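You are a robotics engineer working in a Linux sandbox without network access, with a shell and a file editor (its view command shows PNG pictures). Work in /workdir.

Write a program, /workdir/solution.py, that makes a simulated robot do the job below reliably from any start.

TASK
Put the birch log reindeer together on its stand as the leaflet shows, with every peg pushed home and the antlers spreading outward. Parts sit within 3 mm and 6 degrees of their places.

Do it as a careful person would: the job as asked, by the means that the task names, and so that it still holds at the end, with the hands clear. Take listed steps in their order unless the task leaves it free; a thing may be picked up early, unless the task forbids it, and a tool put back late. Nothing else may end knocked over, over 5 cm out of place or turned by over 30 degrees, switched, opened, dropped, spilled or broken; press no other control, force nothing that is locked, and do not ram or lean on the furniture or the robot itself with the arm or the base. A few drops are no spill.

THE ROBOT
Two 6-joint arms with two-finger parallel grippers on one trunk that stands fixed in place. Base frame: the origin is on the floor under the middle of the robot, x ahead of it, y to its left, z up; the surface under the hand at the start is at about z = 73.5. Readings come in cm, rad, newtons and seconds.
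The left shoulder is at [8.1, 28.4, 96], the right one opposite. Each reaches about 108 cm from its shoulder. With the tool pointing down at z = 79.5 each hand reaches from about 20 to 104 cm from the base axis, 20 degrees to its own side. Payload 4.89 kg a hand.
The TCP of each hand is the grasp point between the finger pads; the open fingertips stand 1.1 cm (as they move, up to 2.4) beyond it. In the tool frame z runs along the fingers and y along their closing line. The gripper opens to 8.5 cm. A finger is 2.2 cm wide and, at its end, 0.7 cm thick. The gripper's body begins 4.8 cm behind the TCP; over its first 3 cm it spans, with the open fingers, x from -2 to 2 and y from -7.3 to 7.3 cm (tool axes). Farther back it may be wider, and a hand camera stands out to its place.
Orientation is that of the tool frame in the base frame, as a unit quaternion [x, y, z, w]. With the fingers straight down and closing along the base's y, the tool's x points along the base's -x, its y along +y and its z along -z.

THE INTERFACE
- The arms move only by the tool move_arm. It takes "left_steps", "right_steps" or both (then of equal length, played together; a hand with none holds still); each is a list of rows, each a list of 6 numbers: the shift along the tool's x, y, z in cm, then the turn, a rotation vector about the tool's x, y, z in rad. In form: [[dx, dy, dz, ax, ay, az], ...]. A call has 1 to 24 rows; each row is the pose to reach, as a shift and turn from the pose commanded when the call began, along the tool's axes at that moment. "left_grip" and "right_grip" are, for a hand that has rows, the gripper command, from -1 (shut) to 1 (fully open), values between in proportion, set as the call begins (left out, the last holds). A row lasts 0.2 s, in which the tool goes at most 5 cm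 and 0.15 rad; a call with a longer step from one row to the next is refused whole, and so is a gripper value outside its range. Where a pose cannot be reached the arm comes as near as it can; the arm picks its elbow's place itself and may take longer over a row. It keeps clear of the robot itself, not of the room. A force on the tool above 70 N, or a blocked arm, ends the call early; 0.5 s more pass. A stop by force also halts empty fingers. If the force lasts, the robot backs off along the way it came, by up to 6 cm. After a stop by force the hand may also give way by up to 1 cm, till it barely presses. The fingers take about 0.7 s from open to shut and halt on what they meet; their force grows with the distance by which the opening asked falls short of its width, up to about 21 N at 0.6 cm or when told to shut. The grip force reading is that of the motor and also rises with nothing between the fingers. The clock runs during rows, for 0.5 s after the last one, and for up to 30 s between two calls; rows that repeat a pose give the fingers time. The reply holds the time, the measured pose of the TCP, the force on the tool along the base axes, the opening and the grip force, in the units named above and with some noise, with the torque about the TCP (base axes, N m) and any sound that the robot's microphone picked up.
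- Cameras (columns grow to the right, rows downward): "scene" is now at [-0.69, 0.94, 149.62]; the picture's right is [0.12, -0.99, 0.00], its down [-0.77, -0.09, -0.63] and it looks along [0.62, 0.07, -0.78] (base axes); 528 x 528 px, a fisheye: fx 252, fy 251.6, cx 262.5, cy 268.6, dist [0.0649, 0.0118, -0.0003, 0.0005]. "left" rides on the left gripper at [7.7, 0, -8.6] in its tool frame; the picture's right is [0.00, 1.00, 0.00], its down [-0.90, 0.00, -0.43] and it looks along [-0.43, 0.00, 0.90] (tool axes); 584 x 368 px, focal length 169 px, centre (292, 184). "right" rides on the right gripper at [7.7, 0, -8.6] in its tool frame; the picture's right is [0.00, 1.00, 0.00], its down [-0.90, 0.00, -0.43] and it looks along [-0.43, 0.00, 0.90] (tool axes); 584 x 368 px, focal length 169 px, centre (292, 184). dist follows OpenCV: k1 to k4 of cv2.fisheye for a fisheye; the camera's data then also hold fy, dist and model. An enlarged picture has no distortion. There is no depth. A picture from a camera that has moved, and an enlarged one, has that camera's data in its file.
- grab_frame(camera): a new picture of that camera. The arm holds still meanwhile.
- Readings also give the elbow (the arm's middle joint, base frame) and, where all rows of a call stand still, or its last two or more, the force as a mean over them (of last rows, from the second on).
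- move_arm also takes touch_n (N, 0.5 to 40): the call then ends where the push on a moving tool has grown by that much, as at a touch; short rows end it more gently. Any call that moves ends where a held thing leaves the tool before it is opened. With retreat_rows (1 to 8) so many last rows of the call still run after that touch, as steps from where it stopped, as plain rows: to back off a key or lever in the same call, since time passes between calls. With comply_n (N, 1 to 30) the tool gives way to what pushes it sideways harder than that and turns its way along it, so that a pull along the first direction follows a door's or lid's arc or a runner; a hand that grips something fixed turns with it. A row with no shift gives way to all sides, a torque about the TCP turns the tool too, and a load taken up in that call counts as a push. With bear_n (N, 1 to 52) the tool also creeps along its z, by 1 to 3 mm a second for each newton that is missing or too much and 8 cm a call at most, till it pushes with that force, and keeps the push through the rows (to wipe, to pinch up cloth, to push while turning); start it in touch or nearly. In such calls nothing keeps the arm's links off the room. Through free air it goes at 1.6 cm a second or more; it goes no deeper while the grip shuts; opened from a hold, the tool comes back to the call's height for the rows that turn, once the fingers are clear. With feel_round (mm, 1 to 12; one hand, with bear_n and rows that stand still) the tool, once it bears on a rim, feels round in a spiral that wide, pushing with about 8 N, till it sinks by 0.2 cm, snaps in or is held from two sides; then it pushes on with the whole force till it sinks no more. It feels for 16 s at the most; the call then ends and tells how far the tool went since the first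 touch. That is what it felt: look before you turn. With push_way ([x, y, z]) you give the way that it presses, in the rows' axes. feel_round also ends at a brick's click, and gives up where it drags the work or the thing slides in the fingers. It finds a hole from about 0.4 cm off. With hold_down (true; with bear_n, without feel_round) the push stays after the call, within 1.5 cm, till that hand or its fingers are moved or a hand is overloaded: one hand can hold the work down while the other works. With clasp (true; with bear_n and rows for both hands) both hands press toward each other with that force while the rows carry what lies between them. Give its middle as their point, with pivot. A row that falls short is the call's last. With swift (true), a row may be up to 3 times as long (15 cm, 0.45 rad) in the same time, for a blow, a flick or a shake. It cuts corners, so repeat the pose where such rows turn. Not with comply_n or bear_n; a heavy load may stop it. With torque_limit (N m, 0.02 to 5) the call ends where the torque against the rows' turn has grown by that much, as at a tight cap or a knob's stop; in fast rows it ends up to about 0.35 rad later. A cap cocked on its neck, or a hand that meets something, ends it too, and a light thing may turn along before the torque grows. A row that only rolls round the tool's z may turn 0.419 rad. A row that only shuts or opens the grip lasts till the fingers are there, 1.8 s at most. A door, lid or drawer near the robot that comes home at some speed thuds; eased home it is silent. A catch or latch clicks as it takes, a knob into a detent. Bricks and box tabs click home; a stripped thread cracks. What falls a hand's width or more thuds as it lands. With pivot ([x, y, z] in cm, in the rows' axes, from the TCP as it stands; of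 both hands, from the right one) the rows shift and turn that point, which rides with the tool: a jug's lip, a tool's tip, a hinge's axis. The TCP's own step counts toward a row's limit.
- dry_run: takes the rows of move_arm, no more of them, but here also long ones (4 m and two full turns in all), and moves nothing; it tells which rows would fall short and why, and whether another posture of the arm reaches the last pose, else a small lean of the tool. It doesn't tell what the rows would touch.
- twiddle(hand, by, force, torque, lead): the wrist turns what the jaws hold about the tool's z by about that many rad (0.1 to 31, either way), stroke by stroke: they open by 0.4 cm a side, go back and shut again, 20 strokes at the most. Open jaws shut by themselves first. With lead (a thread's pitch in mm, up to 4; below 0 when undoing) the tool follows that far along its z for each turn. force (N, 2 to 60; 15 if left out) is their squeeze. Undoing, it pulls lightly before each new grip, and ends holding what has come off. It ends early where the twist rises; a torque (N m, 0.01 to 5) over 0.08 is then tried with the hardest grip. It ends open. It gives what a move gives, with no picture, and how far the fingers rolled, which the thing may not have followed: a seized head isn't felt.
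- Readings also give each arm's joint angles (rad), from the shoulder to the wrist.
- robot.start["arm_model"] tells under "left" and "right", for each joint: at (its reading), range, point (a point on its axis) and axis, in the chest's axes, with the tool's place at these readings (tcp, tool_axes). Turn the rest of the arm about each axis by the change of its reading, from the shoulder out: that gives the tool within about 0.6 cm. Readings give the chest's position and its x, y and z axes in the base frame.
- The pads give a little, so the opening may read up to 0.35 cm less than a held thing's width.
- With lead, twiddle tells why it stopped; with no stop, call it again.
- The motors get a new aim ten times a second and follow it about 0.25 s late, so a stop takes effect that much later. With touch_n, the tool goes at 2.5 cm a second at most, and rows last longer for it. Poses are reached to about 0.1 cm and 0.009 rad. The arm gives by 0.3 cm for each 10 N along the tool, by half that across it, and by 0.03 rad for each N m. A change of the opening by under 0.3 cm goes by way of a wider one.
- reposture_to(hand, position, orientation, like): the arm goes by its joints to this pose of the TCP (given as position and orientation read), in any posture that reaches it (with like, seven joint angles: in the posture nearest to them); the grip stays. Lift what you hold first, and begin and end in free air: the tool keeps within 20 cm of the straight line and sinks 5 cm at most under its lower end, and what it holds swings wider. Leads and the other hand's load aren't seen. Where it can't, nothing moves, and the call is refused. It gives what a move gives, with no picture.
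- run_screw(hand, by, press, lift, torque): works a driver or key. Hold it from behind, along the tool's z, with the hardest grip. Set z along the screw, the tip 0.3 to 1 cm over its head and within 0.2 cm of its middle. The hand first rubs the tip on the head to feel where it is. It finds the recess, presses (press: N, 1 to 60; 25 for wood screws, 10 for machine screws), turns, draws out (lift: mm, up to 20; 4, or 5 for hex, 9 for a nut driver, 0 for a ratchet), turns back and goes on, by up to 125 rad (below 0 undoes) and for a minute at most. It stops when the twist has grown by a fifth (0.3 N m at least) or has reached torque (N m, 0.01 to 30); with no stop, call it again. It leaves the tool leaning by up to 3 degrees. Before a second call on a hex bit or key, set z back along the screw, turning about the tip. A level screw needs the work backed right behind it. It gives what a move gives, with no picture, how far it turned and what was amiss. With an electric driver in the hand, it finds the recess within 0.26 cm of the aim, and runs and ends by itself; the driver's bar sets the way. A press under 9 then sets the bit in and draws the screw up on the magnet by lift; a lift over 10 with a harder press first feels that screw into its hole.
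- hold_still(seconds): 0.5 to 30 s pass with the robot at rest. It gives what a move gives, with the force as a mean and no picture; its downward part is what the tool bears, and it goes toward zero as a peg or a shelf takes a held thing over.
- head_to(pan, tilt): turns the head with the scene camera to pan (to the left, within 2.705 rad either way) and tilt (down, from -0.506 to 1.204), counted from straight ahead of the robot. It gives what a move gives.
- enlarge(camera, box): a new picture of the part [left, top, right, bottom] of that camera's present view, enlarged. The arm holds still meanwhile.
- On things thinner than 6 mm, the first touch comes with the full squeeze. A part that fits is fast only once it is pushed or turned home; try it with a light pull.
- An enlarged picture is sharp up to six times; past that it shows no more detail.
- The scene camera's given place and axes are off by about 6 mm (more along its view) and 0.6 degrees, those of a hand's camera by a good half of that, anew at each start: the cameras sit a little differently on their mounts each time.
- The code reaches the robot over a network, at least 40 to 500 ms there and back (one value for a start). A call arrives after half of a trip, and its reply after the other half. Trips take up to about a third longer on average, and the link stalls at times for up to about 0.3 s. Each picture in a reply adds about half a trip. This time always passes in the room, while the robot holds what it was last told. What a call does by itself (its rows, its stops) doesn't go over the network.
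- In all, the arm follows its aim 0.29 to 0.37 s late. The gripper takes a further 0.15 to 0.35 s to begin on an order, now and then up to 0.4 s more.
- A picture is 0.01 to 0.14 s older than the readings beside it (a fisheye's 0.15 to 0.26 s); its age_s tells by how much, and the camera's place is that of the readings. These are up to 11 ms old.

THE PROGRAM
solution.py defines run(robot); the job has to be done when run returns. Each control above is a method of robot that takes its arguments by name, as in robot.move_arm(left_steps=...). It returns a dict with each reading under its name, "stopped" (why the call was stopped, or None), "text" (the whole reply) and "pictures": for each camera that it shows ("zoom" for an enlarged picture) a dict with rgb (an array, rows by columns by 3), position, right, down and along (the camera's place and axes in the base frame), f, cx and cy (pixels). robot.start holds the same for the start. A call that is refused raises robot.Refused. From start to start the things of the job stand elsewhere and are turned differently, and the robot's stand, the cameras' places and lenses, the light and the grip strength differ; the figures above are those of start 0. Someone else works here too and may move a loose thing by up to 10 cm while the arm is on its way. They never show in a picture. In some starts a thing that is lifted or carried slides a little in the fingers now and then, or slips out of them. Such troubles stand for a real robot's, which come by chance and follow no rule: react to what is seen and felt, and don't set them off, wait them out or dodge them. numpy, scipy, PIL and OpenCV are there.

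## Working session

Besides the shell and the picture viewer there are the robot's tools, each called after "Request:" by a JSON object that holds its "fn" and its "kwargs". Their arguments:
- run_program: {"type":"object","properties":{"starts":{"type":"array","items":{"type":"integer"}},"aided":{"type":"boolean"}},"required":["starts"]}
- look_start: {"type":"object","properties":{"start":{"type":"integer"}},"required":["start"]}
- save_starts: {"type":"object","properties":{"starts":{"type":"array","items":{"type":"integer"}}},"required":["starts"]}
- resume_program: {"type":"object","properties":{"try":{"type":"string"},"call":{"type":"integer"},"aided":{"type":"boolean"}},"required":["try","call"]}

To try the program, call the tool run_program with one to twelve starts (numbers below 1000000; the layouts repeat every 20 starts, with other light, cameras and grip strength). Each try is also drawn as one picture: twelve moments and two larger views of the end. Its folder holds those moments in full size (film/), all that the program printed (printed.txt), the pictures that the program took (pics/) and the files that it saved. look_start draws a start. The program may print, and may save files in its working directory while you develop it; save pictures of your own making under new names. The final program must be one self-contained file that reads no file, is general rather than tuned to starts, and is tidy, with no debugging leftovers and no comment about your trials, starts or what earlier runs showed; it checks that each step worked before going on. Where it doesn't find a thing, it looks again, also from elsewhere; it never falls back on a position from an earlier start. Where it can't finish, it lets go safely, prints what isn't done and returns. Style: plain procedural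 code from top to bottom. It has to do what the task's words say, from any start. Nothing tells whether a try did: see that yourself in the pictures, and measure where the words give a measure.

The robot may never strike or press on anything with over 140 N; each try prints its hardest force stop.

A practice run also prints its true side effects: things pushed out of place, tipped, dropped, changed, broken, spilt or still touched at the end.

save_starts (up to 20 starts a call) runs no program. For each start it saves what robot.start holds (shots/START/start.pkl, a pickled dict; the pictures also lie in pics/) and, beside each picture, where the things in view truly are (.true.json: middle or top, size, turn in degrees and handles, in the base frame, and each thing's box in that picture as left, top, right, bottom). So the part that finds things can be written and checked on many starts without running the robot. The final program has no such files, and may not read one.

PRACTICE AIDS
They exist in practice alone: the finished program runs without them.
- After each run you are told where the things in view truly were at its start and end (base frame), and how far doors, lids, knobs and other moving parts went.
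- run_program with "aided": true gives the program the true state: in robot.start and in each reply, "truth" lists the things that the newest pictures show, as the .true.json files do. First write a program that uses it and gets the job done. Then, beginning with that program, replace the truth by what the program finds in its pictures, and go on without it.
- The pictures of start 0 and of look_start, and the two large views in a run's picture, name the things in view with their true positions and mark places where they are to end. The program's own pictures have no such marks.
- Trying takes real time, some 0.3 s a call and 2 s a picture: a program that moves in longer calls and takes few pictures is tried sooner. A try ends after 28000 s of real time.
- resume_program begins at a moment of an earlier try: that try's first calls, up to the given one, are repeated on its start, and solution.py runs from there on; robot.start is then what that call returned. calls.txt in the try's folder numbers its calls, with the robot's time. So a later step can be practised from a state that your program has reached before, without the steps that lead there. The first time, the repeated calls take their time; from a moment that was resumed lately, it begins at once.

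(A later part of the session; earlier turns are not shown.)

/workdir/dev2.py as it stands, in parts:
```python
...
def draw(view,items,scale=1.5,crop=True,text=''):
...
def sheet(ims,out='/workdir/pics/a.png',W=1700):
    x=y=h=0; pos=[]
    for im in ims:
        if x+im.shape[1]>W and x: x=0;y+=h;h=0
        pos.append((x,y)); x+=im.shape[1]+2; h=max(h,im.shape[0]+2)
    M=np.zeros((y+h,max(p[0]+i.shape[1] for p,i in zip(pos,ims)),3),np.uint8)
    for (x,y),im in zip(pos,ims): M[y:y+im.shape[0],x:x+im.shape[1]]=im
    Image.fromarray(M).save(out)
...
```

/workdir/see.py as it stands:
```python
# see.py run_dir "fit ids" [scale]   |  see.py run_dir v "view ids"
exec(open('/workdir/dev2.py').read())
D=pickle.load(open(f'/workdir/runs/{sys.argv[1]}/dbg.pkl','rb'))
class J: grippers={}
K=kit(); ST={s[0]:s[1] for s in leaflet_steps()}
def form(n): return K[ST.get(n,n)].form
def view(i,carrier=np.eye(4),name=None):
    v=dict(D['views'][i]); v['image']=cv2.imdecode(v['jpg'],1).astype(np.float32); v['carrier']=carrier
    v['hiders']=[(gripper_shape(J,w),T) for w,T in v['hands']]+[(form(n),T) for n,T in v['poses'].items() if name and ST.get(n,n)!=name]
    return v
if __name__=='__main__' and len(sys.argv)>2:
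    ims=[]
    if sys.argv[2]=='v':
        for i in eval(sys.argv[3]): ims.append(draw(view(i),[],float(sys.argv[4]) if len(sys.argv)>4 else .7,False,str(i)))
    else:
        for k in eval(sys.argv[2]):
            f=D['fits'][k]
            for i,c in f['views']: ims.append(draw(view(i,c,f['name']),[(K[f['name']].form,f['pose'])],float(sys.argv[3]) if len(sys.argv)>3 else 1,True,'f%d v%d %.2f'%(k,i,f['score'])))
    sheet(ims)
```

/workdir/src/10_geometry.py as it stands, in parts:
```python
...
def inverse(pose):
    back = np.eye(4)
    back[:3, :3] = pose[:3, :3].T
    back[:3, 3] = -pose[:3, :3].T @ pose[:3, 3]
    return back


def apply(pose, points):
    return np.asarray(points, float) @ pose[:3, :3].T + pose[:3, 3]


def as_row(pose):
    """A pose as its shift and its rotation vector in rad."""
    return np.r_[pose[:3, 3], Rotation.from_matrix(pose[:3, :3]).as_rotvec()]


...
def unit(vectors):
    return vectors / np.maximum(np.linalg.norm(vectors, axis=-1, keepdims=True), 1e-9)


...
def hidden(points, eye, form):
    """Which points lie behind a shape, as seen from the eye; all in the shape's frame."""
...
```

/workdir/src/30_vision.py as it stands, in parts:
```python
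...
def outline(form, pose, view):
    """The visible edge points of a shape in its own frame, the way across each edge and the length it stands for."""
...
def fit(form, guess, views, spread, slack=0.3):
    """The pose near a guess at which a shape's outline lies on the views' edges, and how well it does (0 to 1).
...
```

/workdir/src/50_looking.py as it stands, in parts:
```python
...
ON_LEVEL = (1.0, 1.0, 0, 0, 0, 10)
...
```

Request:
{"fn": "run_program", "kwargs": {"starts": [0,5], "aided": true}}

```text
start 0: the program ran to its end; ended at 570 s after 412 calls; force stops 0; side effects: none; picture: runs/010_start0/film.png
truly, at the start (base frame, cm): birch leg middle [49.6, -7.5, 79.0], turned -90.0 degrees; birch leg middle [49.6, -12.5, 79.0], turned -90.0 degrees; birch leg middle [49.6, -17.5, 79.0], turned -90.0 degrees; birch leg middle [49.6, -22.5, 79.0], turned -90.0 degrees; birch log body middle [55.6, 41.9, 77.4], turned 66.0 degrees; reindeer neck middle [30.6, -27.6, 76.6], turned 95.0 degrees; birch log head middle [46.3, 27.2, 76.0], turned 121.0 degrees; antler middle [33.4, -15.5, 78.3], turned 90.0 degrees; antler middle [37.7, -20.5, 78.3], turned -90.0 degrees; reindeer nose middle [35.5, 41.2, 76.7], turned 90.0 degrees; leaflet middle [67.9, 10.0, 87.7], turned -90.0 degrees; oval log stand middle [42.5, 10.0, 75.4], turned -90.0 degrees; reindeer project board middle [49.3, 10.0, 75.6], turned -90.0 degrees
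truly, at the end (base frame, cm): birch leg middle [49.6, -7.5, 79.0], turned -90.0 degrees; birch leg middle [49.6, -12.5, 79.0], turned -90.0 degrees; birch leg middle [49.6, -17.5, 79.0], turned -90.0 degrees; birch leg middle [49.6, -22.5, 79.0], turned -90.0 degrees; birch log body middle [55.6, 41.9, 77.4], turned 66.0 degrees; reindeer neck middle [30.6, -27.6, 76.6], turned 95.0 degrees; birch log head middle [46.3, 27.2, 76.0], turned 121.0 degrees; antler middle [33.4, -15.5, 78.3], turned 90.0 degrees; antler middle [37.7, -20.5, 78.3], turned -90.0 degrees; leaflet middle [67.9, 10.0, 87.7], turned -90.0 degrees; reindeer project board middle [49.3, 10.0, 75.6], turned -90.0 degrees; oval log stand middle [42.5, 10.0, 75.4], turned -90.0 degrees
Trying again: the leg 1 cannot be made out from close by.
Trying again: the leg 1 cannot be made out from close by.
Trying again: the leg 1 cannot be made out from close by.
Trying again: the leg 1 cannot be made out from close by.
Stopping: the leg 1 could not be put in.
Not done: leg 1, leg 2, leg 3, leg 4, body, neck, head, first antler, second antler, nose.

start 5: the program ran to its end; ended at 153 s after 96 calls; force stops 0; side effects: none; picture: runs/010_start5/film.png
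truly, at the start (base frame, cm): birch leg middle [54.5, -12.5, 79.0], turned -90.0 degrees; birch leg middle [54.5, -17.5, 79.0], turned -90.0 degrees; birch leg middle [54.5, -22.5, 79.0], turned -90.0 degrees; birch leg middle [54.5, -27.5, 79.0], turned -90.0 degrees; birch log body middle [52.0, 24.9, 77.4], turned -14.0 degrees; reindeer neck middle [43.9, -8.3, 76.6], turned 91.0 degrees; birch log head middle [35.8, -6.2, 76.0], turned 28.0 degrees; antler middle [38.4, -20.5, 78.3], turned 90.0 degrees; antler middle [42.7, -25.5, 78.3], turned -90.0 degrees; reindeer nose middle [40.6, 36.2, 76.7], turned 90.0 degrees; leaflet middle [72.9, 5.0, 87.7], turned -90.0 degrees; oval log stand middle [47.6, 5.0, 75.4], turned -90.0 degrees; reindeer project board middle [54.3, 5.0, 75.6], turned -90.0 degrees; big lime striped ribbon spool middle [84.8, -54.0, 76.8], turned -90.0 degrees
truly, at the end (base frame, cm): birch leg middle [54.5, -12.5, 79.0], turned -90.0 degrees; birch leg middle [54.5, -17.5, 79.0], turned -90.0 degrees; birch leg middle [54.5, -22.5, 79.0], turned -90.0 degrees; birch leg middle [54.5, -27.5, 79.0], turned -90.0 degrees; birch log body middle [52.0, 24.9, 77.4], turned -14.0 degrees; reindeer neck middle [43.9, -8.3, 76.6], turned 91.0 degrees; birch log head middle [35.8, -6.2, 76.0], turned 28.0 degrees; antler middle [38.4, -20.5, 78.3], turned 90.0 degrees; antler middle [42.7, -25.5, 78.3], turned -90.0 degrees; reindeer nose middle [40.6, 36.2, 76.7], turned 90.0 degrees; reindeer project board middle [54.3, 5.0, 75.6], turned -90.0 degrees; oval log stand middle [47.6, 5.0, 75.4], turned -90.0 degrees; leaflet middle [72.9, 5.0, 87.7], turned -90.0 degrees
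Trying again: the right hand has no way to take the leg 1.
Trying again: the right hand has no way to take the leg 1.
Trying again: the right hand has no way to take the leg 1.
Trying again: the right hand has no way to take the leg 1.
Stopping: the leg 1 could not be put in.
Not done: leg 1, leg 2, leg 3, leg 4, body, neck, head, first antler, second antler, nose.
```

```bash
cd /workdir; grep -v ' pic \| move ' runs/010_start5/log.txt | head -50| cut -c1-240; grep -v ' pic \| move ' runs/010_start0/log.txt | sed -n '20,50p'| cut -c1-240
```

```text
   2.0     2 #1 park left
   6.6     6 #4 park right
  12.5    19 #9    fit0 stand [0] 0.73 [46.55  4.02 76.4   0.    0.   89.29] d [ 0.03 -0.14 -0.    0.    0.   -0.71]
  12.5    21 #9    fit1 board [0] 0.55 [ 45.86   4.5   74.4    0.    -0.   -90.97] d [-0.09  0.48 -0.    0.   -0.   -0.26]
  12.5    22 #9    fit2 leaflet [0] 0.68 [ 62.66   3.83  74.4    0.    -0.   -91.09] d [ 0.2   0.2  -0.   -0.    0.   -0.12]
  12.5    22 #9 seek_with body scene
  12.5    31 #10    fit3 body [1] 0.77 [ 51.01  23.87  74.4    0.     0.   -15.28] d [ 0.08  0.15 -0.    0.    0.    4.72]
  12.5    31 #10 seek_with neck scene
  12.5    36 #11    fit4 neck [2] 0.65 [ 42.83  -9.03  75.43   0.    -0.   -94.09] d [ -0.07  -0.14  -0.    -0.     0.   165.91]
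  12.5    36 #11 seek_with head scene
  12.5    41 #12    fit5 head [3] 0.72 [34.81 -6.83 74.4  -0.    0.   27.17] d [-0.04 -0.15 -0.   -0.    0.   -2.83]
  31.9    49 #16    fit6 stand [4] 0.69 [ 47.3    5.1   76.84  -0.     0.   -90.58] d [-0.16  0.18  0.44  0.   -0.    0.12]
  36.3    55 #20    fit7 stand [5] 0.80 [ 47.56   5.08  76.91  -0.     0.   -90.52] d [ 0.11 -0.14  0.51 -0.   -0.    0.18]
  41.9    62 #24    fit8 stand [6] 0.59 [ 47.51   4.73  76.59  -0.     0.   -91.83] d [ 0.06  0.11  0.19 -0.    0.   -1.13]
  47.6    69 #28    fit9 stand [7] 0.57 [ 47.17   5.09  76.7   -0.     0.   -90.75] d [-0.28 -0.13  0.3   0.    0.   -0.04]
  53.1    76 #32    fit10 stand [8] 0.79 [ 47.58   5.28  76.83  -0.     0.   -90.41] d [-0.18  0.06  0.43  0.    0.    0.3 ]
  58.5    82 #36    fit11 stand [9] 0.62 [ 47.21   4.97  76.7    0.     0.   -90.92] d [-0.24  0.35  0.3   0.    0.   -0.21]
  58.5    82 #36 park left
  68.4    92 #42    fit12 stand [10] 0.69 [ 47.96   4.59  76.75   0.    -0.   -90.05] d [-0.09 -0.03  0.35 -0.   -0.    0.65]
  72.9    97 #46    fit13 stand [11] 0.79 [ 48.07   4.66  76.51  -0.    -0.   -90.07] d [ 0.01  0.04  0.11 -0.   -0.    0.63]
  78.5   104 #50    fit14 stand [12] 0.82 [ 47.96   5.21  76.76  -0.     0.   -90.47] d [-0.09 -0.01  0.36 -0.    0.    0.24]
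  84.1   111 #54    fit15 stand [13] 0.61 [ 47.84   4.67  76.82  -0.     0.   -89.99] d [-0.21  0.04  0.42 -0.    0.    0.72]
  89.7   118 #58    fit16 stand [14] 0.79 [ 47.44   4.53  76.7   -0.     0.   -90.23] d [-0.01  0.21  0.3  -0.    0.    0.47]
  95.2   125 #62    fit17 stand [15] 0.59 [ 48.12   4.79  76.44  -0.    -0.   -89.65] d [ 0.07 -0.13  0.04 -0.   -0.    1.06]
  95.2   125 #62 park right
  99.6   130 #64 calib [-0.09 -0.02  0.56 -0.16  0.01 -0.49  0.1  -0.44  0.13  0.12  0.53 -0.03  1.02  0.97 -0.    0.69] rms 0.22 [0.39 0.78 0.44 0.23 0.12 0.13 0.39 0.31 0.39 0.35 0.23]
  99.6   130 #64 mount right leg 1
  99.6   130 #64 pick right leg 1
  99.6   130 #64 close_in_on right leg 1
  99.6   130 #64 park left
  99.6   130 #64 look_down_on right
 105.1   137 #68    fit18 board [16] 0.39 [ 46.71   5.07  74.4    0.     0.   -90.15] d [-0.17 -0.39 -0.    0.   -0.    0.81]
 105.1   137 #68    fit19 leaflet [16] 0.77 [ 63.79   4.89  74.4    0.    -0.   -90.16] d [ 0.1   0.09 -0.   -0.    0.    0.93]
 105.1   137 #68    fit20 leg [16] 0.45 [ 53.56 -16.86  76.     0.    -0.   -90.97] d [ 0.06  0.29 -0.   -0.    0.    0.  ]
 105.1   137 #68    fit21 leg [16] 0.57 [ 53.95 -21.73  76.     0.    -0.   -90.97] d [ 0.53  0.42 -0.   -0.    0.   -0.  ]
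 105.1   137 #68    fit22 neck [16] 0.79 [ 43.86  -8.25  75.43   0.    -0.   -94.08] d [ 0.   -0.19 -0.    0.    0.    0.01]
 105.1   140 #69    fit23 leg [17] 0.27 [ 53.52 -12.28  76.     1.16  -0.48 -90.92] d [-0.07 -0.13  0.    0.43 -1.05  0.04]
 105.1   140 #69 seek_with leg 1 right
 105.1   143 #70    fit24 leg [18] 0.26 [  40.49  -15.46   75.19  -15.79 -119.3  -119.32] d [ 0.65 -0.12  0.   -0.    0.    4.92]
 105.1   147 #71    fit25 leg [19] 0.06 [ 48.93  12.76  75.19  57.05 -76.88 -59.49] d [  4.8    0.55  -0.    -0.    -0.   143.16]
 105.1   147 #71 seek leg 1
 105.1   147 #71 park left
 105.1   147 #71 park right
 115.1   152 #74 seek_with leg 1 scene
 115.1   156 #75    fit26 leg [21] 0.27 [  26.77   42.25   75.19  -28.68 -122.2  -125.46] d [-0.27 -0.18  0.    0.   -0.   -6.41]
 115.1   160 #76    fit27 leg [22] 0.40 [ 21.63  37.6   75.19  65.07  88.59 102.41] d [ -4.97  -3.12  -0.    -0.    -0.   177.4 ]
 115.1   164 #77    fit28 leg [23] 0.24 [ 44.05  10.81  75.19  66.48  86.55 100.8 ] d [  0.38   0.17  -0.    -0.     0.   -15.06]
 115.1   168 #78    fit29 leg [24] 0.61 [ 59.61 -13.68  75.19  49.72 -84.19 -68.45] d [-0.82  0.19  0.   -0.   -0.    1.13]
 115.1   168 #78 park left
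 115.1   168 #78 look_down_on right
   8.5   101 #16    fit14 head [7] 0.23 [55.87 44.49 74.4  -0.    0.   78.83] d [ 0.4   0.92 -0.   -0.   -0.    8.83]
   8.5   105 #16    fit15 head [7] 0.37 [  55.4    43.25   77.7    58.6  -114.69  -64.13] d [  0.28   0.69   0.   129.28 -51.46  62.14]
   8.5   113 #17    fit16 head [8] 0.78 [ 45.16  26.8   74.4   -0.    -0.   120.94] d [ 0.12 -0.14 -0.    0.   -0.    0.94]
  68.4   120 #21    fit17 stand [9] 0.36 [ 42.96   9.77  76.02  -0.    -0.   -90.52] d [ 0.54 -0.07 -0.38 -0.   -0.   -0.94]
  71.7   124 #25    fit18 stand [10] 0.81 [ 42.99   9.65  76.72  -0.     0.   -89.93] d [-0.04  0.11  0.32  0.   -0.   -0.35]
  76.2   130 #29    fit19 stand [11] 0.81 [ 42.94  10.07  76.86  -0.     0.   -90.01] d [-0.08 -0.07  0.46  0.    0.   -0.43]
  80.8   136 #33    fit20 stand [12] 0.62 [ 42.63   9.64  76.89  -0.     0.   -89.87] d [-0.39  0.1   0.49 -0.    0.   -0.28]
  85.4   141 #37    fit21 stand [13] 0.81 [ 42.31   9.65  76.87  -0.     0.   -89.72] d [-0.11  0.11  0.47 -0.    0.   -0.14]
  89.8   147 #41    fit22 stand [14] 0.63 [ 42.87   9.63  76.82   0.     0.   -90.08] d [-0.15  0.39  0.42  0.   -0.   -0.5 ]
  89.8   147 #41 park left
  98.6   157 #47    fit23 stand [15] 0.70 [ 42.63  10.05  76.78   0.    -0.   -90.08] d [-0.09 -0.09  0.38 -0.   -0.   -0.5 ]
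 101.8   161 #51    fit24 stand [16] 0.79 [ 42.74  10.07  76.73  -0.     0.   -90.06] d [ 0.02 -0.08  0.33 -0.   -0.   -0.48]
 106.3   167 #55    fit25 stand [17] 0.80 [ 42.46  10.01  76.75  -0.     0.   -90.42] d [ 0.03 -0.14  0.35  0.    0.   -0.84]
 110.9   173 #59    fit26 stand [18] 0.62 [ 42.45  10.07  76.73   0.    -0.   -90.1 ] d [-0.27 -0.07  0.33 -0.   -0.   -0.52]
 115.6   179 #63    fit27 stand [19] 0.80 [ 42.63  10.03  76.76  -0.    -0.   -89.92] d [-0.09  0.19  0.36 -0.    0.   -0.34]
 120.0   185 #67    fit28 stand [20] 0.61 [ 42.66  10.15  76.65  -0.    -0.   -89.91] d [-0.06 -0.29  0.25 -0.   -0.   -0.33]
 120.0   185 #67 park right
 124.0   189 #69 calib [ 0.37 -0.27  0.32  0.41 -0.08  0.1  -0.15  0.01  0.34  0.48  0.17 -0.07  1.03  0.14 -0.02 -0.41] rms 0.16 [0.18 0.26 0.25 0.24 0.41 0.2  0.16 0.13 0.43 0.48 0.24]
 124.0   189 #69 mount right leg 1
 124.0   189 #69 pick right leg 1
 124.0   189 #69 close_in_on right leg 1
 124.0   189 #69 park left
 124.0   189 #69 look_down_on right
 128.6   195 #73    fit29 board [21] 0.77 [ 42.61  10.01  74.38  -0.     0.   -90.07] d [ 0.56 -0.73 -0.    0.   -0.   -0.47]
 128.6   195 #73    fit30 leaflet [21] 0.78 [ 58.75   9.88  74.38  -0.     0.   -90.1 ] d [ 0.47 -0.5  -0.   -0.    0.   -0.43]
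 128.6   195 #73    fit31 leg [21] 0.45 [ 48.62 -11.79  75.98  -0.     0.   -89.6 ] d [-0.58 -0.08 -0.   -0.   -0.    0.  ]
 128.6   195 #73    fit32 leg [21] 0.50 [ 49.1  -16.84  75.98  -0.     0.   -89.61] d [-0.14 -0.14 -0.    0.    0.   -0.  ]
 128.6   197 #74    fit33 leg [22] 0.32 [ 48.96  -7.36  75.98   0.14   1.6  -89.62] d [-0.21 -0.66 -0.    1.11  0.94 -0.02]
 128.6   197 #74 seek_with leg 1 right
 128.6   201 #75    fit34 leg [23] 0.23 [  42.86    0.53   75.18   25.73 -102.03  -91.89] d [   4.01   -4.33   -0.      0.     -0.   -171.69]
 128.6   204 #76    fit35 leg [24] 0.05 [38.03 18.09 75.18 80.84 59.95 78.83] d [-1.61 -2.86 -0.   -0.   -0.   43.12]
```

```bash
cd /workdir && grep -v ' pic \| move ' runs/010_start0/log.txt | sed -n '1,20p'| cut -c1-200; python see.py 010_start0 "[1,3,4,5,6,29,33]" 1
```

```text
   1.6     2 #1 park left
   4.2     4 #4 park right
   8.5    15 #9    fit0 stand [0] 0.68 [41.52  9.84 76.4   0.    0.   90.42] d [-0.02  0.32 -0.   -0.    0.    0.42]
   8.5    17 #9    fit1 board [0] 0.54 [ 41.01  10.6   74.4   -0.     0.   -89.6 ] d [-0.51  0.76 -0.    0.    0.   -0.02]
   8.5    18 #9    fit2 leaflet [0] 0.54 [ 57.24  10.23  74.4   -0.     0.   -89.67] d [ 0.23  0.72 -0.   -0.   -0.   -0.07]
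   8.5    18 #9 seek_with body scene
   8.5    27 #10    fit3 body [1] 0.47 [  54.5    42.13   74.4     0.     -0.   -113.19] d [ -0.02  -0.26  -0.    -0.     0.   176.81]
   8.5    33 #10    fit4 body [1] 0.51 [52.46 44.16 75.84 54.75 34.21 62.21] d [ -3.29   1.84  -1.97  62.4  161.36   3.23]
   8.5    43 #11    fit5 body [2] 0.20 [ 46.09  23.61  74.4    0.    -0.   -58.82] d [ 0.13 -0.18  0.    0.   -0.    1.18]
   8.5    49 #11    fit6 body [2] 0.41 [ 44.22  22.49  75.85 -39.42  22.93 -55.53] d [ -3.27  -1.66  -1.96 -67.27 140.69   4.15]
   8.5    58 #12    fit7 body [3] 0.19 [ 22.    16.04  74.4   -0.     0.   -89.68] d [ 1.94  3.02  0.   -0.    0.   -9.68]
   8.5    63 #12    fit8 body [3] 0.47 [ 22.    15.71  76.24  47.97 -46.11 -80.81] d [-0.23 -0.    0.01  0.98  2.44  0.58]
   8.5    71 #13    fit9 body [4] 0.38 [ 19.56   5.87  74.4    0.    -0.   -89.68] d [-0.07 -0.05 -0.    0.   -0.    0.32]
   8.5    76 #13    fit10 body [4] 0.48 [ 22.74   5.45  76.22  54.91 -54.96 -76.97] d [  0.33  -0.18  -0.01 165.26   0.21 -70.64]
   8.5    84 #14    fit11 body [5] 0.38 [ 19.61  -2.05  74.4    0.    -0.   -89.69] d [-0.08 -0.2  -0.   -0.   -0.    0.31]
   8.5    89 #14    fit12 body [5] 0.51 [ 22.09   3.57  76.23 -46.07 -48.06  80.78] d [-0.07  0.02  0.    1.05  2.41  0.63]
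   8.5    89 #14 seek_with neck scene
   8.5    96 #15    fit13 neck [6] 0.65 [  30.04  -27.15   75.43    0.     -0.   -172.39] d [-0.11 -0.1  -0.   -0.    0.   87.61]
   8.5    96 #15 seek_with head scene
   8.5   101 #16    fit14 head [7] 0.23 [55.87 44.49 74.4  -0.    0.   78.83] d [ 0.4   0.92 -0.   -0.   -0.    8.83]
```

View /workdir/pics/a.png

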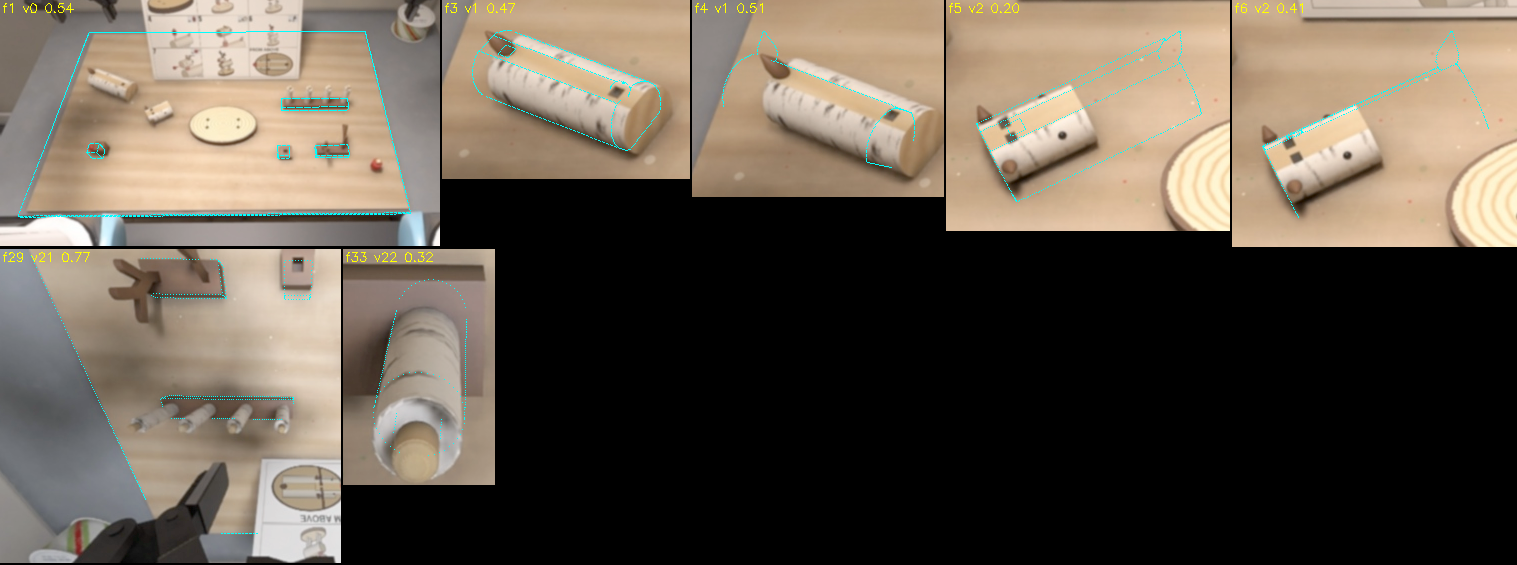

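```bash
cd /workdir && cat > t4.py <<'E'
import sys; sys.argv=['x','010_start0']
exec(open('see.py').read())
f=D['fits'][6]; v=view(2,name='body'); F=K['body'].form
for h in ([],v['hiders']):
    print(outline(F,f['pose'],dict(v,hiders=h))[2].sum())
eye=apply(inverse(f['pose']),v['pose'][:3,3]); sight=unit(eye-F['points']); a,b=(sight*F['first']).sum(1),(sight*F['second']).sum(1)
sil=(~F['sharp'])&(a*b<0); print(sil.sum(),hidden(F['points'][sil],eye,F).sum(),F['points'][sil][::30],eye)
long=np.abs(F['along'][:,0])>.99; print(np.unique(np.c_[F['points'][long][:,1:],F['sharp'][long]].round(2),axis=0).T)
v=view(1,name='body'); f=D['fits'][3]
for g in (f['guess'],):
    for sl in(.3,.5): T,s=fit(F,g,[v],ON_LEVEL,sl); print(as_row(T),s)
    T,s=fit(F,g,[v],(1,1,1,1,1,10),.3); print(as_row(T),s)
sheet([draw(v,[(F,g)],2),draw(v,[(F,T)],2)])
E
python t4.py
```

```text
52.286098405642335
52.286098405642335
150 11 [[-6.19   1.02   4.4  ]
 [-2.584  1.02   4.4  ]
 [ 1.022  1.02   4.4  ]
 [ 4.627  1.02   4.4  ]
 [ 6.889 -0.051  5.716]] [ -5.212 -86.952  17.693]
[[-2.7  -2.69 -2.66 -2.65 -2.59 -2.56 -2.47 -2.43 -2.32 -2.27 -2.14 -2.08 -1.85 -1.6  -1.58 -1.32 -1.02 -0.82 -0.72 -0.47  0.47  0.72  0.82  1.02  1.32  1.58  1.6
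   1.85  2.08  2.14  2.27  2.32  2.43  2.47  2.56  2.59  2.65  2.66  2.69  2.7 ]
 [ 1.78  2.11  1.45  2.44  1.13  2.76  0.82  3.07  0.52  3.36  0.25  3.62  3.87  4.08  0.    4.26  4.4   4.4   0.    4.4   4.4   0.    4.4   4.4   4.26  0.    4.08
   3.87  3.62  0.25  3.36  0.52  3.07  0.82  2.76  1.13  2.44  1.45  2.11  1.78]
 [ 0.    0.    0.    0.    0.    0.    0.    0.    0.    0.    0.    0.    0.    0.    1.    0.    0.    1.    1.    1.    1.    1.    1.    0.    0.    1.    0.
   0.    0.    0.    0.    0.    0.    0.    0.    0.    0.    0.    0.    0.  ]]
[54.62  42.41  74.4   -0.    -0.     1.166] 0.4346114196852379
[54.619 42.405 74.4   -0.    -0.     1.166] 0.43611762766470974
[55.514 43.09  73.358 -0.001 -0.015  1.168] 0.46668222485091193
```

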